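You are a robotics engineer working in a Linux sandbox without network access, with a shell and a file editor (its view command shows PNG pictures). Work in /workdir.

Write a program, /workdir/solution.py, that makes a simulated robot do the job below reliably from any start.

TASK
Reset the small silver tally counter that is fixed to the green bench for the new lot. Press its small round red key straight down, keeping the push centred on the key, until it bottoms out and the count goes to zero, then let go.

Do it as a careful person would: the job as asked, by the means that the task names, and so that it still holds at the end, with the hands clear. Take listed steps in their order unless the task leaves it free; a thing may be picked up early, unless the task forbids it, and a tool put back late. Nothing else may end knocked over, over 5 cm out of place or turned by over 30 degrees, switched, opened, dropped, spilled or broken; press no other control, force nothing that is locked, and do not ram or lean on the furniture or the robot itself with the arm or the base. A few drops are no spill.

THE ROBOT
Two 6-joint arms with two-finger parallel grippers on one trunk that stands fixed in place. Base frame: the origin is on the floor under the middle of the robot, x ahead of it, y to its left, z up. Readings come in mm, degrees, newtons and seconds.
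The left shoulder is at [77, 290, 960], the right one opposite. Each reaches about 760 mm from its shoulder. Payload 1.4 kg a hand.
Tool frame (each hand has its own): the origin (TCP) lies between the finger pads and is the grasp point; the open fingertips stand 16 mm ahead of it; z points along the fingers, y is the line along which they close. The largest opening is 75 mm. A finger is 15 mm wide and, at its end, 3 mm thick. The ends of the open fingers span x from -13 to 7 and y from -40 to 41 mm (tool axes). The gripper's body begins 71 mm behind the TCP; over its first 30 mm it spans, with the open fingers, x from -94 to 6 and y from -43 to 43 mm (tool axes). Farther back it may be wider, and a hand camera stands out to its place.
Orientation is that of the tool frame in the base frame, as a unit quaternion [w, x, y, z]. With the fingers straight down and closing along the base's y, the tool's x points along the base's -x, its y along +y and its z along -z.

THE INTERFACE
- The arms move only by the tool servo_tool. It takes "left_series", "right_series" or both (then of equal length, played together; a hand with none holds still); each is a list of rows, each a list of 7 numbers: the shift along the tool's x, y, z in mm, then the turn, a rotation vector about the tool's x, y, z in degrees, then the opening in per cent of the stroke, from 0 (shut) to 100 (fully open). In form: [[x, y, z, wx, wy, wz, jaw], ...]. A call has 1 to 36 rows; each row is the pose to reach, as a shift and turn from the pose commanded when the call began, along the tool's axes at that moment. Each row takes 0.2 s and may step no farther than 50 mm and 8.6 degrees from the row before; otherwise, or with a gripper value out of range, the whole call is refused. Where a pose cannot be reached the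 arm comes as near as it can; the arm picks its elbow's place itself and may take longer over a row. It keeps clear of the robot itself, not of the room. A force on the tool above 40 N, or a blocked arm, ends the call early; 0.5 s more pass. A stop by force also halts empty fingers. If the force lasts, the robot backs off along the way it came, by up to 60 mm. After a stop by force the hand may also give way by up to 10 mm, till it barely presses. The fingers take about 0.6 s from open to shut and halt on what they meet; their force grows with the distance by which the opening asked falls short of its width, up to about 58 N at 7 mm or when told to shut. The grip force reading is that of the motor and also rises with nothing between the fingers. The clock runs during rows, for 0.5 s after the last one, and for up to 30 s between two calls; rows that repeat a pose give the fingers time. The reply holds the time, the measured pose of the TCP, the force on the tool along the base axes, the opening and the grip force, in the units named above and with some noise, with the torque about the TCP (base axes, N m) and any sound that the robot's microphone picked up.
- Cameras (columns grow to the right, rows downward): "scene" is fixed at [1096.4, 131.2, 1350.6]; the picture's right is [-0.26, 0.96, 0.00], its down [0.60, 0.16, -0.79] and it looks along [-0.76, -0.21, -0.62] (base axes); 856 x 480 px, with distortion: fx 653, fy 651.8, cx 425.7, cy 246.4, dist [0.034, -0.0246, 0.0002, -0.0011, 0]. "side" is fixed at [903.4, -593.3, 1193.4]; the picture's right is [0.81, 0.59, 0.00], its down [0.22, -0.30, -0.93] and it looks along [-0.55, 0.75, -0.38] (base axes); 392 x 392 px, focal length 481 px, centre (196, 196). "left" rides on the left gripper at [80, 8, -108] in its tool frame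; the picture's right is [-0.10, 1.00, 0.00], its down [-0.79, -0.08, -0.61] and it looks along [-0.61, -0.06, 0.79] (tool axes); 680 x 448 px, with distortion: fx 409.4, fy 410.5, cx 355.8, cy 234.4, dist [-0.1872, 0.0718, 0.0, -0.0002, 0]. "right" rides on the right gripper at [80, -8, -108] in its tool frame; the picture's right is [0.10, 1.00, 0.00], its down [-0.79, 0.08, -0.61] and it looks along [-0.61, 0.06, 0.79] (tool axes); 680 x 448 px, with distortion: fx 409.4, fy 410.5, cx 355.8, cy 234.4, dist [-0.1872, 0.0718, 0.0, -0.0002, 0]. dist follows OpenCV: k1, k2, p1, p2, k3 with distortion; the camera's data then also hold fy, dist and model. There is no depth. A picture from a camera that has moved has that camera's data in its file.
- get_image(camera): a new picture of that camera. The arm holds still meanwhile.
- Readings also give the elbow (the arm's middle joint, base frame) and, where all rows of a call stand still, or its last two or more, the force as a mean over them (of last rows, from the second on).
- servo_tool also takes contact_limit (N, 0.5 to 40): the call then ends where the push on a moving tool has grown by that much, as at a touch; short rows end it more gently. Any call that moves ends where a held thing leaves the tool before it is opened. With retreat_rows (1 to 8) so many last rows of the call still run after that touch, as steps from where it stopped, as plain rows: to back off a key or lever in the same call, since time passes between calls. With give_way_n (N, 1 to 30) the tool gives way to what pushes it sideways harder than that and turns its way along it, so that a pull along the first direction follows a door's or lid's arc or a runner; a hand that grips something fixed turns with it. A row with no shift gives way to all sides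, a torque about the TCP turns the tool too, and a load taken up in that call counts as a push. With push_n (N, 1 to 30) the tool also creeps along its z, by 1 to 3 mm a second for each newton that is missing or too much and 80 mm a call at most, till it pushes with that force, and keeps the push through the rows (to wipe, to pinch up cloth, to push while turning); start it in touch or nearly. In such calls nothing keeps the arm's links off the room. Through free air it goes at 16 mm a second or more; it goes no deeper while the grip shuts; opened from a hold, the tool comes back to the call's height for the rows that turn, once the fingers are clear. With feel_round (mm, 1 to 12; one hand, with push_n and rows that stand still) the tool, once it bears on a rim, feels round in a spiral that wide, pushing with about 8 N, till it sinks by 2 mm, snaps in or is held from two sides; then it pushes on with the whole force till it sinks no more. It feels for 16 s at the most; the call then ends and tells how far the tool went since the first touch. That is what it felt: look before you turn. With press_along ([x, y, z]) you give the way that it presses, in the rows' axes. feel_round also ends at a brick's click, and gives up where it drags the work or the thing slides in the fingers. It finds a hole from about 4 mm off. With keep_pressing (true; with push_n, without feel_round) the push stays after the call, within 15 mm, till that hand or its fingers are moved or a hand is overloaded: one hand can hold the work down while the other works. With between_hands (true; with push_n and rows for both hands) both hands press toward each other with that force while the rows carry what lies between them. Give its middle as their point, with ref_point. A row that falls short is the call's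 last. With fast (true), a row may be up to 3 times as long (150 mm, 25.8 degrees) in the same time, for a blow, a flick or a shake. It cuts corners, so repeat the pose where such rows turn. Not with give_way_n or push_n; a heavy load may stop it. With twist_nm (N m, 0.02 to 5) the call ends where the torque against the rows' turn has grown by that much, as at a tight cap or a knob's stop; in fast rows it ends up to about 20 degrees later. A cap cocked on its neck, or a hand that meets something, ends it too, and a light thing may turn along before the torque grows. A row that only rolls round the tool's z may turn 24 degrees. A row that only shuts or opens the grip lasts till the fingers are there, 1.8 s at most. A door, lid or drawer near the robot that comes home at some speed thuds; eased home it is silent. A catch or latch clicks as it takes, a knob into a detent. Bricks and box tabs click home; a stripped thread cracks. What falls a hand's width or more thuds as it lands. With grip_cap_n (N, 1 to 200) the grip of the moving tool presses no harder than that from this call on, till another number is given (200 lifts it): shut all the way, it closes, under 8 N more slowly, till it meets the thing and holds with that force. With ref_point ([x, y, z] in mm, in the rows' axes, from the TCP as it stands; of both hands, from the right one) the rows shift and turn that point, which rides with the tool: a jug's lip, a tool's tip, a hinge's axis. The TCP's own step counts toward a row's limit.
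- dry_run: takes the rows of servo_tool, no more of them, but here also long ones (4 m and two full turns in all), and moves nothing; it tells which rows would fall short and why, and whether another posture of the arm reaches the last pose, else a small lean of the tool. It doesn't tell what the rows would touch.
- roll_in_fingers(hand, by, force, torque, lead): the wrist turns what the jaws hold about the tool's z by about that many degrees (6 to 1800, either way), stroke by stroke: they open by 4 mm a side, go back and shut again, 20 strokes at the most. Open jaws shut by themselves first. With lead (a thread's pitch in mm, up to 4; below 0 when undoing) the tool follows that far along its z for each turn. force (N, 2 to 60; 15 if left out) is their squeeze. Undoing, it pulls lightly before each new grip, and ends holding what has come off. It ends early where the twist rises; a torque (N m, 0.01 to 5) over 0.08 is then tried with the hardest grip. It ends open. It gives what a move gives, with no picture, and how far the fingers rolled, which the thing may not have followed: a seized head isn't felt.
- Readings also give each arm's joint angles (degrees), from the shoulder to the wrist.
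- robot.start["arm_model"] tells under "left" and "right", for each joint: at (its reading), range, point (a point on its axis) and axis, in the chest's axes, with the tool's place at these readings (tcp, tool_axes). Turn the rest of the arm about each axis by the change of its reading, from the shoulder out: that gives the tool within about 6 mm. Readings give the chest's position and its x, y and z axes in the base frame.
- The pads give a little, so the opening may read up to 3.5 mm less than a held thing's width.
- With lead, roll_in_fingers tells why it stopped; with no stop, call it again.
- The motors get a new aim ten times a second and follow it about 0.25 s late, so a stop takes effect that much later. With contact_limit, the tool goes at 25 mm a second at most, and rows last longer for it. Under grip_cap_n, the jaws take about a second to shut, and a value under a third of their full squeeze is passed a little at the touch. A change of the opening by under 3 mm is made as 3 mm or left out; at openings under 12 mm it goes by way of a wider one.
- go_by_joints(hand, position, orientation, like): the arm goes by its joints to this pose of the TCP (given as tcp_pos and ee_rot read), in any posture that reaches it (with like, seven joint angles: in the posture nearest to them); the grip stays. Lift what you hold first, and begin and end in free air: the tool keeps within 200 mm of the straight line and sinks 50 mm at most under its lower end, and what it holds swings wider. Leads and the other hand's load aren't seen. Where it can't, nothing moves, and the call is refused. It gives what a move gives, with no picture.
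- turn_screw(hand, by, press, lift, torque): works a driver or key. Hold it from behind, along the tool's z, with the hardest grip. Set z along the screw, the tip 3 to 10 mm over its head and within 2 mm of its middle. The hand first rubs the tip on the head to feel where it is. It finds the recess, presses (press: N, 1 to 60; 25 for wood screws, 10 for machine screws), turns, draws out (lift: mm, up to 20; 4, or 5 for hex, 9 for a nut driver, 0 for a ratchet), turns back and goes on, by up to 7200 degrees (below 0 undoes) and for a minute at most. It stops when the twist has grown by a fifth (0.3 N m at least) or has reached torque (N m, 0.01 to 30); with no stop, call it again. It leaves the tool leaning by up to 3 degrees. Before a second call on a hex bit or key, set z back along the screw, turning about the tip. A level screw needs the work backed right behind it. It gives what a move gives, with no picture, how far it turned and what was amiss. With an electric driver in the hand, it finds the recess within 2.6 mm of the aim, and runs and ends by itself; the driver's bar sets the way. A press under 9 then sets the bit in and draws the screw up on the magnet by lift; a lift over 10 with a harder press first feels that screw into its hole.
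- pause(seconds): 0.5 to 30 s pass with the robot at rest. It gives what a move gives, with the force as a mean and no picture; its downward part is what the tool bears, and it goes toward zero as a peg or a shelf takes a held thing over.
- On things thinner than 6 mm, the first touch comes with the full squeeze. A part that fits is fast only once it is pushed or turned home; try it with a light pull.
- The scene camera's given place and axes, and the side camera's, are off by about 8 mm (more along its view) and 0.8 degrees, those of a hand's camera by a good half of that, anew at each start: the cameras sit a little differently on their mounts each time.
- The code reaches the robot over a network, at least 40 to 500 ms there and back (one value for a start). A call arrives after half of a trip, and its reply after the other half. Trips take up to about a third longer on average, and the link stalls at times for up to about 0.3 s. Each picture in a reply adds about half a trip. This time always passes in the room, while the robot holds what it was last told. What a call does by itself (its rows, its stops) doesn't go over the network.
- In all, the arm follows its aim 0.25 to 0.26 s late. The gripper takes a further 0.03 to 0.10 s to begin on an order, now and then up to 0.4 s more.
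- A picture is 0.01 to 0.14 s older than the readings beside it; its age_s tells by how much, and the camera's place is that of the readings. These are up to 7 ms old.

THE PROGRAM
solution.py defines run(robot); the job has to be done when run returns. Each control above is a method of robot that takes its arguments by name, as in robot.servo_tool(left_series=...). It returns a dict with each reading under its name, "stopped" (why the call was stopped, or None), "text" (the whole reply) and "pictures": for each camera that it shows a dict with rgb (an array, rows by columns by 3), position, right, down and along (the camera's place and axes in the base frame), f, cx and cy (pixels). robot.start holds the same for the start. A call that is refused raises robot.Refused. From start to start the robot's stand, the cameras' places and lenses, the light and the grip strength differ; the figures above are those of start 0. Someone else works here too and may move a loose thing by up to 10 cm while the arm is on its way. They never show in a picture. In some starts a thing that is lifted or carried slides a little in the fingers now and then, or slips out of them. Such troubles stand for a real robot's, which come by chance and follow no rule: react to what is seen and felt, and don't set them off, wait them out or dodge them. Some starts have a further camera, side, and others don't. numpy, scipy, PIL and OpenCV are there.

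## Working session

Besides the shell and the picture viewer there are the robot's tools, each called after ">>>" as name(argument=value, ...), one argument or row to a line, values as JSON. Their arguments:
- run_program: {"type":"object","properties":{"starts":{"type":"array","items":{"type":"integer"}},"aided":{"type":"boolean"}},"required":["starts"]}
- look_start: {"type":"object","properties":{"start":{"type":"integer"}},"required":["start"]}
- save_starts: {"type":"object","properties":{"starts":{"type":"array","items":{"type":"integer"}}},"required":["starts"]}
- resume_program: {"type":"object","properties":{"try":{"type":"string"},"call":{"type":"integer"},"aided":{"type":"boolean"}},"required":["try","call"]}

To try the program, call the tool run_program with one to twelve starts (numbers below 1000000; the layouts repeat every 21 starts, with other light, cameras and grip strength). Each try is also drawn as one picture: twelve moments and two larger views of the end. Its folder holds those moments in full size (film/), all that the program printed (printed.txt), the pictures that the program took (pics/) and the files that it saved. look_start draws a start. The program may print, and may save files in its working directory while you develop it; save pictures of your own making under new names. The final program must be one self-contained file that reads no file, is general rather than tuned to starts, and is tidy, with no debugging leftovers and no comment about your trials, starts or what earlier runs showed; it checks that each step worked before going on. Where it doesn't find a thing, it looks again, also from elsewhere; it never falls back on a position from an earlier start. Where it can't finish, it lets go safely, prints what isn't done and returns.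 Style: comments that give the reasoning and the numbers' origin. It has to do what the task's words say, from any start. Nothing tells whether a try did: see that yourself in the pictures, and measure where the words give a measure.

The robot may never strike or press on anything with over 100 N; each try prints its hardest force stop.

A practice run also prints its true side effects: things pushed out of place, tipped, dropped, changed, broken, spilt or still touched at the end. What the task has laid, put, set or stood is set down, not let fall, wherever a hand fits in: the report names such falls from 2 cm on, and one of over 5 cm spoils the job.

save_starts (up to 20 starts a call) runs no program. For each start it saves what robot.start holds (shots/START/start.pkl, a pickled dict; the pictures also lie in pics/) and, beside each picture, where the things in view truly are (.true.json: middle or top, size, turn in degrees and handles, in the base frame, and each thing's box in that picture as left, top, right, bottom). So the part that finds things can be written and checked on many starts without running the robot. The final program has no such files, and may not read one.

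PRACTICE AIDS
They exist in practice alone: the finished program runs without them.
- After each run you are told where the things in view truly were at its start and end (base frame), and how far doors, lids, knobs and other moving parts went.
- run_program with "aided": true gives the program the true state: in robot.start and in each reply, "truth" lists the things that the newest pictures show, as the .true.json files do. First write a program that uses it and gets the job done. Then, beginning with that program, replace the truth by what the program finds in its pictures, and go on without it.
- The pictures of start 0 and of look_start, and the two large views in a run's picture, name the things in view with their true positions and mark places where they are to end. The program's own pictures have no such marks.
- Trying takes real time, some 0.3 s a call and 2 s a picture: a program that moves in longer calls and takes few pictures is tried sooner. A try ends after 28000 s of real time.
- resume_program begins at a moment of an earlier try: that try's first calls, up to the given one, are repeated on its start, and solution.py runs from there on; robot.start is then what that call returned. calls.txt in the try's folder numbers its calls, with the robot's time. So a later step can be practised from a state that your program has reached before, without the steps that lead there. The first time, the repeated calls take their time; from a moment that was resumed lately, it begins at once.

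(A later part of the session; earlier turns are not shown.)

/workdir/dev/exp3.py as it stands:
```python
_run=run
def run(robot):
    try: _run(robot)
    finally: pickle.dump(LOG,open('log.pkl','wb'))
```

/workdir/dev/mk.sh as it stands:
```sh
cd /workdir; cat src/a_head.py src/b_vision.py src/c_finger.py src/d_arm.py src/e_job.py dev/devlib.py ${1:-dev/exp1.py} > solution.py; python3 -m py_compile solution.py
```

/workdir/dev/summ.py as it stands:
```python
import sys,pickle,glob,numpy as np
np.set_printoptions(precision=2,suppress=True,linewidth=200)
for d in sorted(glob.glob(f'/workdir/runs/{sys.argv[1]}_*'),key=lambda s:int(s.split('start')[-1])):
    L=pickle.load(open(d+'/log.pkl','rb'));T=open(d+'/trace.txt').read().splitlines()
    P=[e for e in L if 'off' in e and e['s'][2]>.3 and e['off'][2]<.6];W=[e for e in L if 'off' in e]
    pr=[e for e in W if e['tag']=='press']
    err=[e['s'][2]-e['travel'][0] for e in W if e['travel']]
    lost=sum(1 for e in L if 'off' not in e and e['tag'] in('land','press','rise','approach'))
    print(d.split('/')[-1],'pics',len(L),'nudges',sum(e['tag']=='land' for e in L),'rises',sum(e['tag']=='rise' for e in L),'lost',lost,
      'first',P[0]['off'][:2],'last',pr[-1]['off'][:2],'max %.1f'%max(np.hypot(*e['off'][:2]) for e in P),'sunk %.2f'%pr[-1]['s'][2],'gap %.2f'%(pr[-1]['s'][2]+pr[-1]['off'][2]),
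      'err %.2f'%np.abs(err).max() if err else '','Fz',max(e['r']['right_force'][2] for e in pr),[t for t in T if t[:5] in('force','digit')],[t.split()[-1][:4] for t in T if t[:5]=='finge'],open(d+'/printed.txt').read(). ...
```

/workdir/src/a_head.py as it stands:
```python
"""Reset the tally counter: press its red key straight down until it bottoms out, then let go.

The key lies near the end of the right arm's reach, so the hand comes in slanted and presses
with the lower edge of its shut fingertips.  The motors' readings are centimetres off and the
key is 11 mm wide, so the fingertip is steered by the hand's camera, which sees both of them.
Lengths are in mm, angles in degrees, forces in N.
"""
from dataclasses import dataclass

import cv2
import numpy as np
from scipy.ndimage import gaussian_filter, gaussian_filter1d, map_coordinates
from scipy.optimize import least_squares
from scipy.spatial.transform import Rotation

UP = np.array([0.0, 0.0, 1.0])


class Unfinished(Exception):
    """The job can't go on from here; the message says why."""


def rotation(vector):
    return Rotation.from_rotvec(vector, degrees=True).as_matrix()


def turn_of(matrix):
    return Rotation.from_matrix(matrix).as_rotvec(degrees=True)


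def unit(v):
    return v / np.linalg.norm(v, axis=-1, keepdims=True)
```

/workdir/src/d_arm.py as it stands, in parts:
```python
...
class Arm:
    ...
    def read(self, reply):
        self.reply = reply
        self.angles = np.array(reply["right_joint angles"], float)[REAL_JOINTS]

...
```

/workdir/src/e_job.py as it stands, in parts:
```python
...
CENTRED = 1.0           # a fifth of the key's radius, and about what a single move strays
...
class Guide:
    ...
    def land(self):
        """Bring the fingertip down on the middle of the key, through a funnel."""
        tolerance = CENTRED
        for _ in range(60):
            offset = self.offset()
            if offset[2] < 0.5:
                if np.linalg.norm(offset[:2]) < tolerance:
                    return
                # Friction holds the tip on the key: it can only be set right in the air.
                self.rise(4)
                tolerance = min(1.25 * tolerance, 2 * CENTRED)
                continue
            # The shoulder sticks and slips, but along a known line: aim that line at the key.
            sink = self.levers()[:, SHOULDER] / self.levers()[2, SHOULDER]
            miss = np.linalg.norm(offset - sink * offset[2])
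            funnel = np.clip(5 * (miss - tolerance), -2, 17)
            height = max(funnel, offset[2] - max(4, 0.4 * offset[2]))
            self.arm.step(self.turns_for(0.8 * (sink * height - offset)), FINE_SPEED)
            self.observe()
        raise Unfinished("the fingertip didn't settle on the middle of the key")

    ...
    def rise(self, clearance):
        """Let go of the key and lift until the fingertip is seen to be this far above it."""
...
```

```bash
cd /workdir && python3 dev/summ.py 015; for s in 21 20; do sed -e 's/rot \[[^]]*\]//' runs/015_start$s/trace.txt | cut -c1-160 ; done
```

```text
015_start3 pics 23 nudges 6 rises 2 lost 0 first [-1.16  0.09] last [-1.15  0.09] max 1.4 sunk 4.85 gap -0.34 err 0.20 Fz 7.7 ['force 7.5', 'digits [2.95 2.68 2.72 2.89]'] ['0.87'] []
015_start5 pics 30 nudges 10 rises 4 lost 0 first [0.91 0.14] last [0.23 0.07] max 0.9 sunk 5.05 gap -0.34 err 0.15 Fz 8.2 ['force 9.0', 'digits [2.49 2.46 2.29 2.33]'] ['0.90'] []
015_start9 pics 24 nudges 8 rises 2 lost 0 first [0.62 0.42] last [0.4 0.4] max 0.7 sunk 5.01 gap -0.32 err 0.15 Fz 8.1 ['force 6.0', 'digits [2.6  2.88 2.53 2.58]'] ['0.89'] []
015_start11 pics 21 nudges 5 rises 1 lost 0 first [1.08 0.02] last [1.19 0.01] max 1.2 sunk 5.06 gap -0.90 err 0.17 Fz 6.9 ['force 7.5', 'digits [2.91 3.03 2.93 2.88]'] ['0.93'] []
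015_start17 pics 27 nudges 8 rises 3 lost 0 first [0.81 0.29] last [-0.05 -0.16] max 1.4 sunk 4.99 gap -0.67 err 0.38 Fz 7.8 ['force 9.0', 'digits [2.84 3.01 3.01 2.63]'] ['0.91'] []
015_start19 pics 30 nudges 10 rises 5 lost 0 first [-0.75 -0.2 ] last [-0.91 -0.22] max 1.0 sunk 5.00 gap -0.42 err 0.13 Fz 7.8 ['force 7.5', 'digits [2.66 2.49 2.79 2.67]'] ['0.86'] []
015_start20 pics 33 nudges 15 rises 3 lost 0 first [-0.78  0.08] last [-0.84  0.06] max 1.1 sunk 5.08 gap -0.65 err 0.12 Fz 8.6 ['force 7.5', 'digits [2.72 2.62 2.91 2.85]'] ['0.91'] []
015_start21 pics 43 nudges 22 rises 6 lost 0 first [1.56 0.58] last [1.71 0.17] max 2.0 sunk 5.06 gap -0.16 err 0.27 Fz 7.7 ['force 7.5', 'digits [3.04 3.13 3.06 2.9 ]'] ['0.86'] []
fingers [ 0.09  0.43 -3.48 -0.28 -0.18  0.6   0.57 -0.02] 0.8627450980392157
5 searc off [-96.6  -23.19  79.43] sunk -0.00 [-0.0, -0.0] agr [0.98 1.   1.  ] el 29  q [47.5 62.2 28.5 90. ] lead [ 0.69  0.18 -0.2   0.1 ] Fz 0.4
6 appro off [-69.96 -16.63  58.11] sunk 0.04 [-0.0, -0.0] agr [1. 1. 1.] el 27  q [56.9 49.6 31.5 90.1] lead [ 0.82 -0.62  0.28  0.  ] Fz 0.0
7 appro off [-24.74 -14.84  31.68] sunk 0.02 [-0.0, -0.0] agr [1.   0.94 1.  ] el 23  q [66.7 39.8 25.9 90. ] lead [ 0.72 -0.42 -0.43  0.  ] Fz -0.2
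8 appro off [-3.2  -3.89 17.72] sunk 0.14 [-0.0, -0.0] agr [0.97 0.81 1.  ] el 15  q [70.2 40.8 15.  90. ] lead [ 0.83 -0.26 -0.37  0.  ] Fz 0.9
9 land off [ 0.43 -0.6  17.61] sunk 0.14 [-0.0, -0.0] agr [0.97 0.86 1.  ] el 14  q [70.9 40.5 13.2 89.6] lead [ 0.83  0.04 -0.81 -0.51] Fz 1.5
10 land off [0.98 0.03 6.7 ] sunk 0.09 [-0.0, -0.0] agr [1.   0.75 0.  ] el 9  q [72.  40.8 11.4 89.4] lead [ 0.42 -0.26  0.21 -0.4 ] Fz -1.5
11 land off [-0.21  0.53  5.18] sunk 0.05 [-0.0, -0.0] agr [1.   0.69 0.  ] el 9  q [72.1 41.  11.6 89.5] lead [ 0.83 -0.46 -0.   -0.52] Fz 2.0
12 land off [0.74 0.48 3.8 ] sunk 0.09 [-0.0, -0.0] agr [1.   0.65 0.  ] el 8  q [72.5 40.5 11.6 89.6] lead [ 0.76  0.04 -0.59  0.27] Fz 1.7
13 land off [1.11 0.59 2.88] sunk 0.05 [-0.0, -0.0] agr [0.97 0.66 0.  ] el 7  q [72.6 40.7 11.1 89.6] lead [ 0.89 -0.16  0.02  0.36] Fz 1.5
14 land off [-1.18  0.35  0.16] sunk 0.02 [0.0, -0.0] agr [0.97 0.86 0.  ] el 6  q [72.6 41.2 10.9 89.7] lead [ 1.03 -0.66  0.82  0.36] Fz 3.3
15 rise off [-0.47  0.42  1.44] sunk 0.06 [-0.0, -0.0] agr [1.   0.73 0.  ] el 6  q [72.4 41.2 10.7 89.7] lead [-1.37  0.    0.2   0.  ] Fz -3.2
16 rise off [ 3.03  0.96 11.53] sunk 0.15 [-0.0, -0.0] agr [1.   0.87 0.  ] el 11  q [71.7 40.7 11.2 89.6] lead [-1.38  0.5  -0.3   0.1 ] Fz -2.2
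17 land off [-0.73 -0.02  6.73] sunk 0.09 [-0.0, -0.0] agr [1.   0.87 0.  ] el 9  q [71.7 41.3 11.8 89.7] lead [ 0.82 -0.1   0.23  0.12] Fz 0.9
18 land off [-0.06  0.24  3.61] sunk 0.07 [-0.0, -0.0] agr [1.   0.68 0.  ] el 8  q [72.2 41.1 11.5 89.6] lead [ 0.74  0.1  -0.6   0.28] Fz 0.8
19 land off [-0.92  0.13  1.38] sunk 0.06 [-0.0, -0.0] agr [0.99 0.71 0.  ] el 7  q [72.2 41.7 10.6 89.6] lead [ 1.05 -0.5   0.13  0.36] Fz 0.5
20 land off [1.08 0.84 1.55] sunk 0.11 [-0.0, -0.0] agr [1.   0.73 0.  ] el 6  q [72.8 40.9 10.3 89.7] lead [ 0.68  0.3  -0.38  0.34] Fz 1.3
21 land off [ 1.56  0.58 -1.34] sunk 1.47 [1.2, -0.0] agr [0.9  0.71 0.  ] el 6  q [72.8 41.5  9.7 90. ] lead [ 0.68 -0.3   1.32  0.2 ] Fz 1.3
22 rise off [3.07 0.93 3.56] sunk 0.12 [-0.0, -0.0] agr [0.99 0.66 0.  ] el 7  q [72.7 40.6 10.5 89.9] lead [-1.49  0.9  -0.8   0.1 ] Fz -3.2
23 rise off [3.69 1.05 9.16] sunk 0.07 [-0.0, -0.0] agr [0.97 0.86 0.  ] el 9  q [72.  41.  10.3 89.9] lead [-1.33  0.5  -0.6   0.1 ] Fz -2.2
24 land off [0.   0.16 7.37] sunk 0.09 [-0.0, -0.0] agr [1.   0.73 0.  ] el 9  q [71.4 42.1 10.6 89.9] lead [-0.72 -0.6   0.91  0.19] Fz -1.7
25 land off [1.23 0.41 8.78] sunk 0.09 [-0.0, -0.0] agr [1.   0.79 0.  ] el 9  q [71.6 42.  10.3 90. ] lead [ 0.82 -0.5  -0.38  0.16] Fz 2.0
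26 land off [ 2.76  0.74 10.37] sunk 0.10 [-0.0, -0.0] agr [0.97 0.83 0.  ] el 10  q [71.5 42.   9.8 90. ] lead [ 1.18 -0.5   0.12  0.23] Fz 0.5
27 land off [-4.37 -0.55  0.42] sunk -0.06 [-0.0, -0.0] agr [0.96 0.9  0.  ] el 6  q [71.6 43.2  9.9 90. ] lead [ 1.22 -1.7   0.69  0.3 ] Fz 1.3
28 rise off [-2.94 -0.61  5.24] sunk 0.01 [-0.0, -0.0] agr [0.99 0.68 0.  ] el 8  q [70.8 43.7  9.7 89.9] lead [-0.76 -0.5   0.2   0.1 ] Fz -2.4
29 land off [ 0.26  0.09 10.32] sunk 0.13 [-0.0, -0.0] agr [1.   0.85 0.  ] el 10  q [70.7 43.7  8.8 89.9] lead [-0.54 -0.5  -0.71  0.13] Fz -1.8
30 land off [ 3.4   0.9  13.89] sunk 0.09 [-0.0, -0.0] agr [1.   0.87 0.  ] el 10  q [70.7 43.9  7.4 90. ] lead [ 1.06 -0.7   0.26  0.08] Fz 1.3
31 land off [ 2.75  0.71 11.44] sunk 0.11 [-0.0, -0.0] agr [1.   0.75 0.  ] el 9  q [70.8 44.1  7.4 89.9] lead [ 1.15 -0.9   0.9   0.27] Fz 0.7
32 land off [0.94 0.34 8.14] sunk 0.04 [-0.0, -0.0] agr [1.   0.66 0.  ] el 8  q [71.1 43.7  8.3 89.9] lead [ 1.02 -0.5   0.44  0.35] Fz 0.7
33 land off [0.22 0.2  6.01] sunk 0.04 [-0.0, -0.0] agr [1.   0.71 0.  ] el 7  q [71.2 43.8  8.2 89.9] lead [ 1.2  -0.6   0.48  0.41] Fz 1.1
34 land off [-0.46  0.33  4.69] sunk -0.02 [-0.0, -0.0] agr [1.   0.77 0.  ] el 6  q [71.5 43.7  7.9 90. ] lead [ 1.21 -0.5  -0.22  0.37] Fz 1.0
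35 land off [1.8  0.35 0.2 ] sunk 0.15 [-0.0, -0.0] agr [0.99 0.77 0.  ] el 5  q [72.2 43.5  7.3 90.1] lead [ 0.87 -0.3  -0.06  0.4 ] Fz 1.6
36 press off [ 1.99  0.3  -1.57] sunk 1.67 [1.5, -0.0] agr [0.99 0.83 0.  ] el 4  q [72.4 43.7  6.9 90.3] lead [ 1.71 -0.01  2.56  0.39] Fz 2.1
37 press off [ 1.69  0.29 -2.74] sunk 2.78 [2.6, -0.0] agr [0.98 0.83 0.  ] el 4  q [72.6 43.3  7.3 90.3] lead [2.26 0.87 3.92 0.56] Fz 2.8
38 press off [ 1.23  0.25 -4.7 ] sunk 4.62 [4.6, -0.0] agr [0.91 0.95 0.  ] el 3  q [72.7 43.8  6.7 90.3] lead [2.91 0.86 6.27 0.74] Fz 5.6
39 press off [ 1.05  0.22 -5.19] sunk 5.05 [5.0, -0.0] agr [0.92 0.97 0.  ] el 3  q [72.5 44.8  5.5 90.5] lead [3.87 0.35 9.22 0.71] Fz 6.8
40 press off [ 1.71  0.17 -5.21] sunk 5.06 [5.0, -0.0] agr [0.9  0.97 0.  ] el 3  q [72.6 44.6  6.1 90.5] lead [ 4.52  1.03 10.37  0.88] Fz 7.7
force 7.5
41 rise off [ 4.77  0.86 17.6 ] sunk 0.11 [-0.0, -0.0] agr [0.99 0.89 0.  ] el 11  q [70.1 45.2  5.6 90.4] lead [-0.51 -0.6   0.5   0.1 ] Fz -3.1
42 <gene off [-101.94  -27.74  103.61] sunk -0.00 [-0.0, -0.0] agr [1. 1. 1.] el 33  q [44.6 61.8 31.5 89.9] lead [-0.11 -0.73  1.32 -0.11] Fz 0.8
digits [3.04 3.13 3.06 2.9 ]
fingers [ 2.51 -4.04 -1.39 -0.2   0.21 -0.09  0.    0.08] 0.9117647058823529
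5 searc off [-126.63  -36.66   87.87] sunk 0.00 [-0.0, -0.0] agr [1.   0.98 0.98] el 26  q [33.3 87.1 18.1 89.7] lead [-0.74  0.27 -0.48  0.2 ] Fz 0.2
6 appro off [-60.94 -26.79  50.51] sunk 0.03 [-0.0, -0.0] agr [1.   0.97 1.  ] el 25  q [48.4 69.3 20.  90.1] lead [ 1.   -1.03  0.77  0.11] Fz -0.8
7 appro off [-24.68 -12.78  25.82] sunk -0.01 [-0.0, -0.0] agr [1.   0.96 1.  ] el 23  q [59.7 52.5 25.7 90.1] lead [ 1.36 -1.89  1.37  0.01] Fz 0.3
8 appro off [ 4.67 -2.04 16.98] sunk 0.02 [-0.0, -0.0] agr [1.   0.96 1.  ] el 22  q [68.3 38.3 29.3 90.3] lead [ 0.65 -0.19 -0.09 -0.29] Fz 0.1
9 land off [ 3.08 -1.15 15.83] sunk 0.10 [-0.0, -0.0] agr [1.   0.97 1.  ] el 22  q [68.3 38.1 29.7 89.7] lead [ 0.67  0.01  0.3  -0.61] Fz 1.1
10 land off [-1.84 -0.32  9.1 ] sunk 0.05 [-0.0, -0.0] agr [1.   0.87 1.  ] el 20  q [68.5 38.8 29.9 89. ] lead [ 0.89 -0.69  0.26 -0.49] Fz -0.6
11 land off [ 1.45  0.97 11.94] sunk 0.03 [-0.0, -0.0] agr [1.   0.88 1.  ] el 20  q [68.5 38.8 28.8 88.9] lead [ 1.04 -0.69  0.01 -0.37] Fz 1.6
12 land off [2.   1.19 8.83] sunk 0.01 [-0.0, -0.0] agr [1.   0.86 1.  ] el 19  q [69.  38.2 29.  88.9] lead [ 0.85 -0.09 -0.1  -0.31] Fz 0.8
13 land off [-1.33  0.04  3.24] sunk 0.04 [-0.0, -0.0] agr [0.99 0.89 1.  ] el 18  q [69.3 38.6 29.3 89. ] lead [ 0.74 -0.49  0.36 -0.32] Fz 1.2
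14 land off [2.16 1.17 4.19] sunk 0.07 [-0.0, -0.0] agr [1.   0.89 1.  ] el 18  q [69.7 37.6 29.3 89. ] lead [ 0.41  0.51 -0.75 -0.22] Fz 0.1
15 land off [-1.42 -0.07 -0.34] sunk 0.03 [-0.0, -0.0] agr [1.  0.7 1. ] el 16  q [69.4 39.  28.8 88.9] lead [-0.52 -0.89  1.34 -0.02] Fz -1.3
16 rise off [-1.2   0.03  1.97] sunk -0.01 [-0.0, -0.0] agr [1.  0.7 1. ] el 17  q [69.  39.3 28.6 89. ] lead [-1.17 -0.3   0.2  -0.1 ] Fz -2.3
17 rise off [ 0.68  0.67 12.63] sunk 0.03 [-0.0, -0.0] agr [1.   0.91 1.  ] el 21  q [68.1 39.2 28.7 89. ] lead [-0.98 -0.2   0.1  -0.1 ] Fz -1.2
18 land off [-0.08  0.17  9.28] sunk 0.04 [-0.0, -0.0] agr [1.   0.85 1.  ] el 19  q [68.2 40.  28.1 89. ] lead [ 0.95 -1.    0.12 -0.05] Fz 0.5
19 land off [3.87 1.65 8.69] sunk 0.07 [-0.0, -0.0] agr [1.   0.87 1.  ] el 19  q [69.  38.8 27.7 89. ] lead [ 0.51  0.2  -0.23 -0.05] Fz -0.1
20 land off [1.06 0.54 5.83] sunk 0.11 [-0.0, -0.0] agr [0.99 0.88 1.  ] el 18  q [69.  38.8 28.6 89.1] lead [-0.94  0.2   0.27 -0.08] Fz -2.2
21 land off [-1.9  -0.35  0.69] sunk 0.01 [-0.0, -0.0] agr [1.   0.71 1.  ] el 17  q [69.1 39.4 28.7 89. ] lead [ 0.81 -0.4   0.35  0.04] Fz 0.7
22 land off [-0.51  0.09  2.07] sunk -0.01 [-0.0, -0.0] agr [1.   0.71 1.  ] el 17  q [69.1 39.3 28.4 89.1] lead [ 0.71 -0.3  -0.54  0.  ] Fz 1.3
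23 land off [0.85 0.56 3.17] sunk 0.03 [-0.0, -0.0] agr [1.   0.72 1.  ] el 17  q [69.2 39.1 28.2 89. ] lead [ 0.93 -0.1  -0.52  0.15] Fz 1.5
24 land off [-0.09  0.26  1.36] sunk -0.06 [-0.0, -0.0] agr [1.   0.72 1.  ] el 17  q [69.3 39.2 28.3 89.1] lead [ 1.07 -0.2   0.39  0.11] Fz 1.5
25 land off [-0.85  0.01 -0.3 ] sunk 0.05 [-0.0, -0.0] agr [1.  0.7 1. ] el 16  q [69.3 39.5 28.2 89.1] lead [ 1.31 -0.5   0.45  0.17] Fz 1.3
26 press off [-0.78  0.08 -2.96] sunk 2.52 [2.4, -0.0] agr [1.   0.68 1.  ] el 16  q [69.9 38.9 28.4 89.1] lead [1.94 0.55 1.21 0.41] Fz 3.3
27 press off [-0.91  0.08 -4.24] sunk 3.75 [3.7, -0.0] agr [1.  0.7 1. ] el 15  q [69.7 39.9 27.5 89.2] lead [ 2.85 -0.    3.52  0.49] Fz 4.7
28 press off [-1.08  0.06 -5.51] sunk 5.01 [5.0, -0.0] agr [1.   0.71 1.  ] el 14  q [69.9 39.7 27.6 89.2] lead [3.35 0.64 4.85 0.67] Fz 5.5
29 press off [-1.    0.06 -5.58] sunk 5.03 [5.0, -0.0] agr [1.   0.72 1.  ] el 14  q [70.  39.6 27.8 89.3] lead [3.96 1.19 6.06 0.75] Fz 6.8
30 press off [-0.84  0.06 -5.73] sunk 5.08 [5.0, -0.0] agr [1.   0.73 1.  ] el 15  q [70.3 39.1 28.4 89.3] lead [4.37 2.14 6.88 0.93] Fz 8.6
force 7.5
31 rise off [ 1.52  0.41 16.8 ] sunk 0.10 [-0.0, -0.0] agr [1.   0.96 1.  ] el 22  q [67.6 39.6 28.4 89. ] lead [-1.02 -0.5   0.    0.3 ] Fz -1.3
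32 <gene off [-104.79  -43.59  124.32] sunk -0.00 [-0.0, -0.0] agr [1.   0.97 1.  ] el 34  q [34.1 77.5 25.7 90.1] lead [-0.73  0.3   0.32  0.2 ] Fz 0.8
digits [2.72 2.62 2.91 2.85]
```

```bash
cd /workdir && python3 - <<'EOF'
p='src/e_job.py';s=open(p).read()
i=s.index('        tolerance = CENTRED\n');j=s.index('            # The shoulder sticks')
s=s[:i]+'''        for tolerance in np.linspace(CENTRED, 2 * CENTRED, 70):     # eased if it takes long
            offset = self.offset()
            if offset[2] < 0.5 and np.linalg.norm(offset[:2]) < tolerance:
                return
            if self.sighting.sunk > 0.5:
                self.rise(4)                # pressed off its middle: begin again from the air
                continue
'''+s[j:]
s=s.replace("funnel = np.clip(5 * (miss - tolerance), -2, 17)","funnel = np.clip(5 * (miss - tolerance), -2, 12)")
open(p,'w').write(s)
EOF
sh dev/mk.sh dev/exp3.py
```

```text
(no output)
```

>>> run_program(
  starts=[20,21,22,23,24,25,26,27],
  aided=true,
)

```text
start 20: the program ran to its end; ended at 44 s after 45 calls; force stops 0; side effects: none; picture: runs/016_start20/film.png
truly, at the start (base frame, mm): zero key middle [687.0, -34.0, 824.0], slid to -0.0 (shut 0.0, open 5.0); count key middle [687.0, -9.0, 824.0], slid to -0.0 (shut 0.0, open 5.0); top drawer middle [576.0, 225.0, 650.0], slid to 0.0 (shut 0.0, open 380.0)
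truly, at the end (base frame, mm): zero key middle [687.0, -34.0, 824.0], slid to -0.0 (shut 0.0, open 5.0); count key middle [687.0, -9.0, 824.0], slid to -0.0 (shut 0.0, open 5.0); top drawer middle [576.0, 225.0, 650.0], slid to 0.0 (shut 0.0, open 380.0)
truly, parts that move: zero key slides from 0 (shut) to 5 (open) mm: -0 at the start, -0 to 5 on the way, -0 at the end; count key slides from 0 (shut) to 5 (open) mm: -0 at the start, -0 to -0 on the way, -0 at the end; top drawer slides from 0 (shut) to 380 (open) mm: 0 at the start, 0 to 0 on the way, 0 at the end; kitchen scale tare button slides from 0 (shut) to 2 (open) mm: -0 at the start, -0 to -0 on the way, -0 at the end; small spray bottle trigger turns from 0 (shut) to 20 (open) degrees: -0 at the start, -0 to -0 on the way, -0 at the end; middle drawer slides from 0 (shut) to 380 (open) mm: 0 at the start, 0 to 0 on the way, 0 at the end
The counter is reset and shows 0000.

start 21: the program ran to its end; ended at 110 s after 96 calls; force stops 0; side effects: none; picture: runs/016_start21/film.png
truly, at the start (base frame, mm): zero key middle [737.0, -84.0, 824.0], slid to -0.0 (shut 0.0, open 5.0)
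truly, at the end (base frame, mm): zero key middle [737.0, -84.0, 824.0], slid to -0.0 (shut 0.0, open 5.0)
truly, parts that move: zero key slides from 0 (shut) to 5 (open) mm: -0 at the start, -0 to 5 on the way, -0 at the end; count key slides from 0 (shut) to 5 (open) mm: -0 at the start, -0 to -0 on the way, -0 at the end; top drawer slides from 0 (shut) to 380 (open) mm: 0 at the start, 0 to 0 on the way, 0 at the end; kitchen scale tare button slides from 0 (shut) to 2 (open) mm: -0 at the start, -0 to -0 on the way, -0 at the end; small spray bottle trigger turns from 0 (shut) to 20 (open) degrees: -0 at the start, -0 to -0 on the way, -0 at the end; middle drawer slides from 0 (shut) to 380 (open) mm: 0 at the start, 0 to 0 on the way, 0 at the end
An attempt failed: the fingertip slid from the middle of the key.
The counter is reset and shows 0000.

start 22: the program ran to its end; ended at 59 s after 57 calls; force stops 0; side effects: none; picture: runs/016_start22/film.png
truly, at the start (base frame, mm): zero key middle [737.0, -34.0, 824.0], slid to -0.0 (shut 0.0, open 5.0)
truly, at the end (base frame, mm): zero key middle [737.0, -34.0, 824.0], slid to -0.0 (shut 0.0, open 5.0)
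truly, parts that move: zero key slides from 0 (shut) to 5 (open) mm: -0 at the start, -0 to 5 on the way, -0 at the end; count key slides from 0 (shut) to 5 (open) mm: -0 at the start, -0 to -0 on the way, -0 at the end; kitchen scale tare button slides from 0 (shut) to 2 (open) mm: -0 at the start, -0 to -0 on the way, -0 at the end; top drawer slides from 0 (shut) to 380 (open) mm: 0 at the start, 0 to 0 on the way, 0 at the end; small spray bottle trigger turns from 0 (shut) to 20 (open) degrees: -0 at the start, -0 to -0 on the way, -0 at the end; middle drawer slides from 0 (shut) to 380 (open) mm: 0 at the start, 0 to 0 on the way, 0 at the end
The counter is reset and shows 0000.

start 23: the program ran to its end; ended at 42 s after 47 calls; force stops 0; side effects: none; picture: runs/016_start23/film.png
truly, at the start (base frame, mm): zero key middle [687.0, -34.0, 824.0], slid to -0.0 (shut 0.0, open 5.0); count key middle [687.0, -9.0, 824.0], slid to -0.0 (shut 0.0, open 5.0); top drawer middle [576.0, 225.0, 650.0], slid to 0.0 (shut 0.0, open 380.0)
truly, at the end (base frame, mm): zero key middle [687.0, -34.0, 824.0], slid to -0.0 (shut 0.0, open 5.0); count key middle [687.0, -9.0, 824.0], slid to -0.0 (shut 0.0, open 5.0); top drawer middle [576.0, 225.0, 650.0], slid to 0.0 (shut 0.0, open 380.0)
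truly, parts that move: zero key slides from 0 (shut) to 5 (open) mm: -0 at the start, -0 to 5 on the way, -0 at the end; count key slides from 0 (shut) to 5 (open) mm: -0 at the start, -0 to -0 on the way, -0 at the end; top drawer slides from 0 (shut) to 380 (open) mm: 0 at the start, 0 to 0 on the way, 0 at the end; kitchen scale tare button slides from 0 (shut) to 2 (open) mm: -0 at the start, -0 to -0 on the way, -0 at the end; small spray bottle trigger turns from 0 (shut) to 20 (open) degrees: -0 at the start, -0 to -0 on the way, -0 at the end; middle drawer slides from 0 (shut) to 380 (open) mm: 0 at the start, 0 to 0 on the way, 0 at the end
The counter is reset and shows 0000.

start 24: the program ran to its end; ended at 55 s after 45 calls; force stops 0; side effects: none; picture: runs/016_start24/film.png
truly, at the start (base frame, mm): zero key middle [737.0, -84.0, 824.0], slid to -0.0 (shut 0.0, open 5.0)
truly, at the end (base frame, mm): zero key middle [737.0, -84.0, 824.0], slid to -0.0 (shut 0.0, open 5.0)
truly, parts that move: zero key slides from 0 (shut) to 5 (open) mm: -0 at the start, -0 to 5 on the way, -0 at the end; count key slides from 0 (shut) to 5 (open) mm: -0 at the start, -0 to -0 on the way, -0 at the end; kitchen scale tare button slides from 0 (shut) to 2 (open) mm: -0 at the start, -0 to -0 on the way, -0 at the end; top drawer slides from 0 (shut) to 380 (open) mm: 0 at the start, 0 to 0 on the way, 0 at the end; small spray bottle trigger turns from 0 (shut) to 20 (open) degrees: -0 at the start, -0 to -0 on the way, -0 at the end; middle drawer slides from 0 (shut) to 380 (open) mm: 0 at the start, 0 to 0 on the way, 0 at the end
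The counter is reset and shows 0000.

start 25: the program ran to its end; ended at 47 s after 51 calls; force stops 0; side effects: none; picture: runs/016_start25/film.png
truly, at the start (base frame, mm): zero key middle [737.0, -34.0, 824.0], slid to -0.0 (shut 0.0, open 5.0)
truly, at the end (base frame, mm): zero key middle [737.0, -34.0, 824.0], slid to -0.0 (shut 0.0, open 5.0)
truly, parts that move: zero key slides from 0 (shut) to 5 (open) mm: -0 at the start, -0 to 5 on the way, -0 at the end; count key slides from 0 (shut) to 5 (open) mm: -0 at the start, -0 to -0 on the way, -0 at the end; top drawer slides from 0 (shut) to 380 (open) mm: 0 at the start, 0 to 0 on the way, 0 at the end; kitchen scale tare button slides from 0 (shut) to 2 (open) mm: -0 at the start, -0 to -0 on the way, -0 at the end; small spray bottle trigger turns from 0 (shut) to 20 (open) degrees: -0 at the start, -0 to -0 on the way, -0 at the end; middle drawer slides from 0 (shut) to 380 (open) mm: 0 at the start, 0 to 0 on the way, 0 at the end
The counter is reset and shows 0000.

start 26: the program ran to its end; ended at 79 s after 68 calls; force stops 0; side effects: none; picture: runs/016_start26/film.png
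truly, at the start (base frame, mm): zero key middle [687.0, -34.0, 824.0], slid to -0.0 (shut 0.0, open 5.0); count key middle [687.0, -9.0, 824.0], slid to -0.0 (shut 0.0, open 5.0); top drawer middle [576.0, 225.0, 650.0], slid to 0.0 (shut 0.0, open 380.0)
truly, at the end (base frame, mm): zero key middle [687.0, -34.0, 824.0], slid to -0.0 (shut 0.0, open 5.0); count key middle [687.0, -9.0, 824.0], slid to -0.0 (shut 0.0, open 5.0); top drawer middle [576.0, 225.0, 650.0], slid to 0.0 (shut 0.0, open 380.0)
truly, parts that move: zero key slides from 0 (shut) to 5 (open) mm: -0 at the start, -0 to 5 on the way, -0 at the end; count key slides from 0 (shut) to 5 (open) mm: -0 at the start, -0 to -0 on the way, -0 at the end; top drawer slides from 0 (shut) to 380 (open) mm: 0 at the start, 0 to 0 on the way, 0 at the end; kitchen scale tare button slides from 0 (shut) to 2 (open) mm: -0 at the start, -0 to -0 on the way, -0 at the end; small spray bottle trigger turns from 0 (shut) to 20 (open) degrees: -0 at the start, -0 to -0 on the way, -0 at the end; middle drawer slides from 0 (shut) to 380 (open) mm: 0 at the start, 0 to 0 on the way, 0 at the end
The counter is reset and shows 0000.

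start 27: the program ran to its end; ended at 46 s after 55 calls; force stops 0; side effects: none; picture: runs/016_start27/film.png
truly, at the start (base frame, mm): zero key middle [737.0, -84.0, 824.0], slid to -0.0 (shut 0.0, open 5.0)
truly, at the end (base frame, mm): zero key middle [737.0, -84.0, 824.0], slid to -0.0 (shut 0.0, open 5.0); count key middle [737.0, -59.0, 824.0], slid to -0.0 (shut 0.0, open 5.0)
truly, parts that move: zero key slides from 0 (shut) to 5 (open) mm: -0 at the start, -0 to 5 on the way, -0 at the end; count key slides from 0 (shut) to 5 (open) mm: -0 at the start, -0 to -0 on the way, -0 at the end; top drawer slides from 0 (shut) to 380 (open) mm: 0 at the start, 0 to 0 on the way, 0 at the end; kitchen scale tare button slides from 0 (shut) to 2 (open) mm: -0 at the start, -0 to -0 on the way, -0 at the end; small spray bottle trigger turns from 0 (shut) to 20 (open) degrees: -0 at the start, -0 to -0 on the way, -0 at the end; middle drawer slides from 0 (shut) to 380 (open) mm: 0 at the start, 0 to 0 on the way, 0 at the end
The counter is reset and shows 0000.
```

```bash
cd /workdir && python3 dev/summ.py 016; for s in 21 26; do sed -e 's/rot \[[^]]*\]//' runs/016_start$s/trace.txt | cut -c1-160 ; done
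```

```text
016_start20 pics 20 nudges 5 rises 1 lost 0 first [-0.26  0.48] last [-0.39  0.48] max 0.6 sunk 5.03 gap -0.55 err 0.09 Fz 7.4 ['force 6.0', 'digits [2.83 2.9  2.84 2.64]'] ['0.90'] []
016_start21 pics 44 nudges 15 rises 1 lost 0 first [-2.79 -0.94] last [ 0.64 -0.27] max 2.9 sunk 4.96 gap -0.52 err 0.21 Fz 8.1 ['force 7.5', 'digits [2.93 2.89 2.96 2.98]'] ['0.86', '0.88'] ['An attempt failed: the fingertip slid from the middle of the key.']
016_start22 pics 26 nudges 9 rises 2 lost 0 first [-0.34  0.05] last [-0.39  0.01] max 0.4 sunk 4.95 gap -0.37 err 0.17 Fz 8.0 ['force 7.5', 'digits [3.1  2.89 2.78 3.04]'] ['0.94'] []
016_start23 pics 21 nudges 4 rises 2 lost 0 first [-0.08  0.59] last [-0.34  0.55] max 0.6 sunk 5.10 gap -0.45 err 0.13 Fz 7.5 ['force 7.5', 'digits [2.94 2.68 2.62 2.66]'] ['0.95'] []
016_start24 pics 20 nudges 3 rises 2 lost 0 first [-1.02  0.39] last [-2.37  0.31] max 2.4 sunk 4.94 gap -0.35 err 0.54 Fz 8.3 ['force 7.5', 'digits [3.09 3.05 2.93 2.89]'] ['0.96'] []
016_start25 pics 23 nudges 5 rises 2 lost 0 first [-1.44  0.3 ] last [-0.73  0.56] max 1.5 sunk 5.17 gap -0.23 err 0.31 Fz 8.9 ['force 9.0', 'digits [2.66 2.34 2.79 2.62]'] ['0.93'] []
016_start26 pics 31 nudges 11 rises 4 lost 0 first [1.21 0.43] last [-0.9   0.47] max 1.3 sunk 5.03 gap -0.47 err 0.13 Fz 9.2 ['force 9.0', 'digits [2.98 2.87 2.65 2.43]'] ['0.88'] []
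016_start27 pics 25 nudges 8 rises 2 lost 0 first [-0.15  0.63] last [0.11 0.65] max 0.7 sunk 5.06 gap -0.52 err 0.23 Fz 10.3 ['force 7.5', 'digits [3.12 3.07 2.88 2.59]'] ['0.92'] []
fingers [ 0.09  0.43 -3.48 -0.28 -0.18  0.6   0.57 -0.02] 0.8627450980392157
5 searc off [-96.34 -23.6   79.02] sunk -0.00 [-0.0, -0.0] agr [1. 1. 1.] el 29  q [47.7 61.5 29.1 90.2] lead [ 0.49  0.88 -0.8  -0.1 ] Fz 2.5
6 appro off [-69.   -17.36  58.81] sunk 0.08 [-0.0, -0.0] agr [1. 1. 1.] el 28  q [57.1 49.  32.1 90. ] lead [ 0.7  -0.59  0.14 -0.21] Fz -0.1
7 appro off [-24.34 -13.43  33.14] sunk 0.10 [-0.0, -0.0] agr [1.   0.97 1.  ] el 23  q [66.8 39.3 26.3 89.7] lead [ 0.44  0.11 -0.53  0.09] Fz 0.2
8 appro off [-3.07 -4.08 16.71] sunk 0.17 [-0.0, -0.0] agr [1.  0.8 1. ] el 15  q [70.3 40.5 15.4 90. ] lead [ 0.6   0.04 -0.6   0.21] Fz 0.2
9 land off [ 0.32 -1.22 18.76] sunk 0.12 [-0.0, -0.0] agr [1.   0.81 1.  ] el 15  q [70.7 40.6 13.3 89.2] lead [ 1.2  -0.06 -0.67 -0.17] Fz 2.1
10 land off [ 0.47 -0.16  8.3 ] sunk 0.08 [-0.0, -0.0] agr [0.96 0.85 0.  ] el 10  q [71.9 40.6 12.1 89.3] lead [ 0.77 -0.06 -0.4  -0.54] Fz 0.6
11 land off [0.74 0.89 7.6 ] sunk 0.08 [-0.0, -0.0] agr [0.99 0.84 0.  ] el 10  q [72.1 40.7 11.7 89.3] lead [ 0.92 -0.16 -0.3  -0.58] Fz 2.2
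12 land off [0.06 0.88 4.01] sunk 0.15 [-0.0, -0.0] agr [1.   0.68 0.  ] el 8  q [72.1 41.4 10.8 89.5] lead [ 1.19 -0.86  0.56  0.22] Fz 0.4
13 land off [-0.88  0.98  0.29] sunk 0.14 [-0.0, -0.0] agr [0.93 0.74 0.  ] el 6  q [72.8 40.7 11.2 89.5] lead [ 0.76 -0.16  0.09  0.45] Fz 0.1
14 land off [1.91 0.28 0.14] sunk 0.14 [-0.0, -0.0] agr [0.95 0.68 0.  ] el 6  q [73.1 40.1 11.4 89.8] lead [ 0.43  0.44 -0.69  0.44] Fz 0.2
15 land off [0.57 0.08 0.18] sunk 0.19 [-0.0, -0.0] agr [0.99 0.72 0.  ] el 6  q [72.9 40.3 11.5 89.9] lead [-0.9   0.24  0.87  0.31] Fz -0.7
16 press off [-0.8  -0.43 -0.03] sunk 0.12 [-0.0, -0.0] agr [0.97 0.64 0.  ] el 7  q [72.7 40.4 12.3 90.1] lead [0.49 0.62 1.72 0.3 ] Fz 1.9
17 press off [-1.98 -0.81 -0.24] sunk 0.25 [0.2, -0.0] agr [0.98 0.66 0.  ] el 7  q [72.8 39.9 13.4 90.2] lead [1.14 1.6  2.31 0.38] Fz 1.4
18 press off [-2.79 -0.94 -3.83] sunk 3.66 [3.7, -0.0] agr [0.94 0.68 0.  ] el 6  q [72.8 40.9 12.3 90.4] lead [1.89 1.08 5.09 0.36] Fz 3.7
fingers [ 0.61  1.53 -0.9  -0.82 -0.47  0.62  0.21  0.04] 0.8823529411764706
25 searc off [-97.95 -21.81  83.55] sunk 0.00 [-0.0, -0.0] agr [1. 1. 1.] el 30  q [47.4 61.2 29.8 90. ] lead [ 0.27  0.98 -0.77  0.1 ] Fz 2.0
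26 appro off [-70.11 -18.94  58.04] sunk 0.06 [-0.0, -0.0] agr [1. 1. 1.] el 28  q [56.7 49.7 31.7 89.9] lead [ 1.07 -0.99  0.28  0.2 ] Fz -1.5
27 appro off [-25.05 -10.14  33.9 ] sunk 0.21 [-0.0, -0.0] agr [1.   0.95 1.  ] el 23  q [66.8 39.2 26.3 90.2] lead [ 0.75 -0.19 -0.73 -0.  ] Fz 0.5
28 appro off [-0.68 -3.48 26.06] sunk 0.17 [-0.0, -0.0] agr [1.   0.99 1.  ] el 18  q [69.8 40.1 15.3 90.1] lead [ 1.25  0.44 -0.84 -0.31] Fz 2.0
29 land off [-3.8  -1.33  5.17] sunk 0.10 [-0.0, -0.0] agr [1.   0.84 0.  ] el 11  q [71.9 40.  14.4 89.5] lead [ 0.34  0.54 -1.64 -0.4 ] Fz 0.4
30 land off [ 3.    0.54 12.89] sunk 0.12 [-0.0, -0.0] agr [1.   0.88 0.  ] el 12  q [71.9 40.  12.1 89.4] lead [ 0.33  0.54 -0.92 -0.41] Fz 0.5
31 land off [-1.94  0.24  4.03] sunk 0.15 [-0.0, -0.0] agr [1.   0.73 0.  ] el 9  q [72.  40.8 12.5 89.5] lead [ 0.79 -0.26  0.32 -0.49] Fz -0.4
32 land off [1.1  0.63 7.2 ] sunk 0.08 [-0.0, -0.0] agr [1.   0.85 0.  ] el 9  q [72.  40.8 11.6 89.8] lead [ 0.76 -0.26 -0.21  0.09] Fz 1.2
33 land off [0.63 0.56 6.02] sunk 0.06 [-0.0, -0.0] agr [0.99 0.71 0.  ] el 9  q [72.  41.1 11.1 89.7] lead [ 1.01 -0.56  0.36  0.43] Fz 1.1
34 land off [-0.19  0.58  3.17] sunk 0.07 [-0.0, -0.0] agr [0.99 0.7  0.  ] el 8  q [72.6 40.3 11.9 89.7] lead [ 0.67  0.24 -0.46  0.56] Fz 1.0
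35 land off [ 1.23 -0.18  1.36] sunk 0.02 [-0.0, -0.0] agr [0.99 0.71 0.  ] el 7  q [72.9 40.4 11.2 90.1] lead [0.67 0.14 0.1  0.33] Fz 1.6
36 land off [ 0.51 -0.17  0.  ] sunk 0.07 [-0.0, -0.0] agr [0.96 0.74 0.  ] el 6  q [73.  40.4 11.1 90. ] lead [0.59 0.14 0.74 0.32] Fz 1.7
37 press off [ 1.13 -0.25 -1.55] sunk 1.38 [1.3, -0.0] agr [0.95 0.7  0.  ] el 6  q [73.3 40.2 11.4 90.1] lead [1.49 0.83 2.04 0.35] Fz 3.6
38 press off [ 0.42 -0.21 -4.13] sunk 3.86 [3.9, -0.0] agr [0.94 0.79 0.  ] el 5  q [73.4 40.8 10.6 90.2] lead [2.14 0.71 4.55 0.43] Fz 4.7
39 press off [ 0.61 -0.23 -4.98] sunk 4.66 [4.7, -0.0] agr [0.9  0.79 0.  ] el 5  q [73.4 41.1 10.4 90.2] lead [2.89 0.89 6.46 0.61] Fz 4.3
40 press off [ 0.56 -0.3  -5.36] sunk 4.98 [5.0, -0.0] agr [0.94 0.81 0.  ] el 4  q [73.3 41.6  9.9 90.4] lead [3.74 0.87 8.67 0.59] Fz 4.8
41 press off [ 0.64 -0.27 -5.49] sunk 4.96 [5.0, -0.0] agr [0.9  0.83 0.  ] el 4  q [73.6 40.7 10.9 90.3] lead [4.19 2.25 9.39 0.87] Fz 8.1
force 7.5
42 rise off [ 5.06  0.46 19.92] sunk 0.16 [-0.0, -0.0] agr [1.   0.89 0.  ] el 13  q [70.8 41.6 10.1 90.2] lead [-0.64 -0.9   0.8   0.1 ] Fz -2.6
43 <gene off [-104.09  -26.4   104.64] sunk -0.00 [-0.0, -0.0] agr [1. 1. 1.] el 33  q [44.4 61.7 32.1 89.8] lead [-0.41 -0.1   1.   -0.01] Fz 1.5
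digits [2.93 2.89 2.96 2.98]
fingers [ 0.81 -5.43 -4.92 -0.42  0.18 -0.01  0.18  0.06] 0.8823529411764706
5 searc off [-99.48 -35.32  90.75] sunk -0.00 [-0.0, -0.0] agr [1. 1. 1.] el 33  q [38.  74.  26.3 90.2] lead [-1.07  0.71 -0.56  0.01] Fz 0.3
6 appro off [-63.35 -27.45  58.71] sunk 0.03 [-0.0, -0.0] agr [1.   1.   0.96] el 31  q [48.2 63.6 26.1 90. ] lead [ 0.69 -0.5  -0.53 -0.21] Fz -0.9
7 appro off [-26.52 -13.62  36.58] sunk -0.02 [-0.0, -0.0] agr [1. 1. 1.] el 31  q [62.  42.9 32.8 90.1] lead [ 1.18 -1.2   0.81 -0.31] Fz -1.2
8 appro off [ 1.28  1.36 22.47] sunk 0.05 [-0.0, -0.0] agr [1.   0.96 1.  ] el 26  q [67.4 39.2 25.2 90. ] lead [ 0.77 -0.4  -0.53 -0.31] Fz 0.9
9 land off [ 2.82  2.04 15.62] sunk 0.11 [-0.0, -0.0] agr [1.   0.99 1.  ] el 24  q [68.2 39.  24.4 90. ] lead [ 0.74 -0.2  -0.31 -0.35] Fz 1.2
10 land off [ 1.55  2.5  12.86] sunk 0.10 [-0.0, -0.0] agr [1.   0.99 1.  ] el 23  q [68.7 38.6 24.9 90. ] lead [ 0.62  0.2   0.01 -0.28] Fz 0.8
11 land off [0.52 1.83 8.64] sunk -0.01 [-0.0, -0.0] agr [1.   0.95 1.  ] el 22  q [68.8 38.6 24.9 90.4] lead [0.9  0.2  0.06 0.13] Fz 1.0
12 land off [0.8  1.06 6.73] sunk 0.04 [-0.0, -0.0] agr [1.   0.93 1.  ] el 21  q [69.1 38.7 24.8 90.6] lead [0.89 0.1  0.07 0.3 ] Fz 0.5
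13 land off [-0.34  0.68  1.34] sunk 0.06 [-0.0, -0.0] agr [1.   0.84 1.  ] el 20  q [69.5 38.9 24.7 90.6] lead [ 0.77 -0.1   0.14  0.41] Fz 0.6
14 land off [ 1.21  0.43 -1.06] sunk 0.83 [0.8, -0.0] agr [1.   0.87 1.  ] el 19  q [70.  38.4 24.6 90.9] lead [0.48 0.4  0.17 0.28] Fz 1.7
15 rise off [1.21 0.41 1.45] sunk 0.05 [-0.0, -0.0] agr [0.99 0.84 1.  ] el 19  q [69.5 38.8 24.4 90.8] lead [-1.01 -0.4   0.2   0.1 ] Fz -0.9
16 rise off [ 3.62  1.29 13.09] sunk 0.09 [-0.0, -0.0] agr [1.   0.99 1.  ] el 23  q [68.6 38.4 24.7 90.8] lead [-0.85  0.   -0.1   0.1 ] Fz -1.8
17 land off [0.79 1.01 9.88] sunk 0.04 [-0.0, -0.0] agr [1.   0.97 1.  ] el 22  q [68.7 38.7 25.1 90.5] lead [ 0.83 -0.3   0.31 -0.06] Fz 1.1
18 land off [0.82 1.   7.58] sunk 0.07 [-0.0, -0.0] agr [1.   0.93 1.  ] el 22  q [69.1 38.6 25.  90.5] lead [ 0.75 -0.2  -0.42 -0.  ] Fz 0.2
19 land off [1.58 1.32 7.18] sunk 0.04 [-0.0, -0.0] agr [1.   0.92 1.  ] el 21  q [69.  39.  24.3 90.5] lead [ 1.15 -0.6   0.2   0.08] Fz 1.7
20 land off [0.81 1.01 4.69] sunk 0.02 [-0.0, -0.0] agr [1.   0.88 1.  ] el 20  q [68.9 39.6 24.  90.6] lead [ 1.48 -1.2   0.8   0.07] Fz 2.0
21 land off [-0.86  0.43  0.04] sunk 0.10 [-0.0, -0.0] agr [1.   0.85 1.  ] el 19  q [69.  40.3 23.5 90.6] lead [ 1.63 -1.9   1.37  0.19] Fz 0.7
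22 press off [-0.86  0.47 -2.14] sunk 1.98 [1.9, -0.0] agr [1.   0.89 1.  ] el 18  q [69.6 39.7 23.9 90.7] lead [ 2.31 -0.85  1.83  0.36] Fz 3.4
23 press off [-0.81  0.47 -3.58] sunk 3.27 [3.2, -0.0] agr [1.   0.82 1.  ] el 18  q [69.9 39.3 24.3 90.7] lead [ 2.72 -0.01  2.82  0.49] Fz 4.1
24 press off [-0.82  0.48 -4.8 ] sunk 4.47 [4.4, -0.0] agr [1.   0.73 1.  ] el 17  q [70.  39.4 24.1 90.7] lead [3.34 0.33 4.42 0.62] Fz 5.7
25 press off [-0.8   0.47 -5.44] sunk 5.04 [5.0, -0.0] agr [1.   0.72 1.  ] el 17  q [70.2 39.  24.5 90.8] lead [3.85 1.18 5.41 0.64] Fz 6.7
26 press off [-0.74  0.49 -5.51] sunk 5.04 [5.0, -0.0] agr [1.   0.73 1.  ] el 17  q [70.3 39.  24.6 90.7] lead [4.46 1.62 6.7  0.86] Fz 8.1
27 press off [-0.9   0.47 -5.5 ] sunk 5.03 [5.0, -0.0] agr [1.   0.73 1.  ] el 17  q [70.5 38.7 24.9 90.8] lead [4.97 2.36 7.79 0.89] Fz 9.2
force 9.0
28 rise off [ 2.94  1.44 13.68] sunk 0.13 [-0.0, -0.0] agr [1.   0.99 1.  ] el 24  q [68.8 38.  25.2 90.7] lead [-1.74  0.7  -0.3   0.1 ] Fz -2.5
29 rise off [ 4.87  2.12 24.38] sunk 0.06 [-0.0, -0.0] agr [1.   0.99 1.  ] el 27  q [67.7 38.3 25.  90.7] lead [-1.27  0.4  -0.1   0.1 ] Fz 0.5
30 <gene off [-101.49  -44.06  106.8 ] sunk -0.00 [-0.0, -0.0] agr [1. 1. 1.] el 35  q [35.3 74.8 27.4 90.2] lead [-0.72  0.53  0.29 -0.41] Fz 1.1
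digits [2.98 2.87 2.65 2.43]
```

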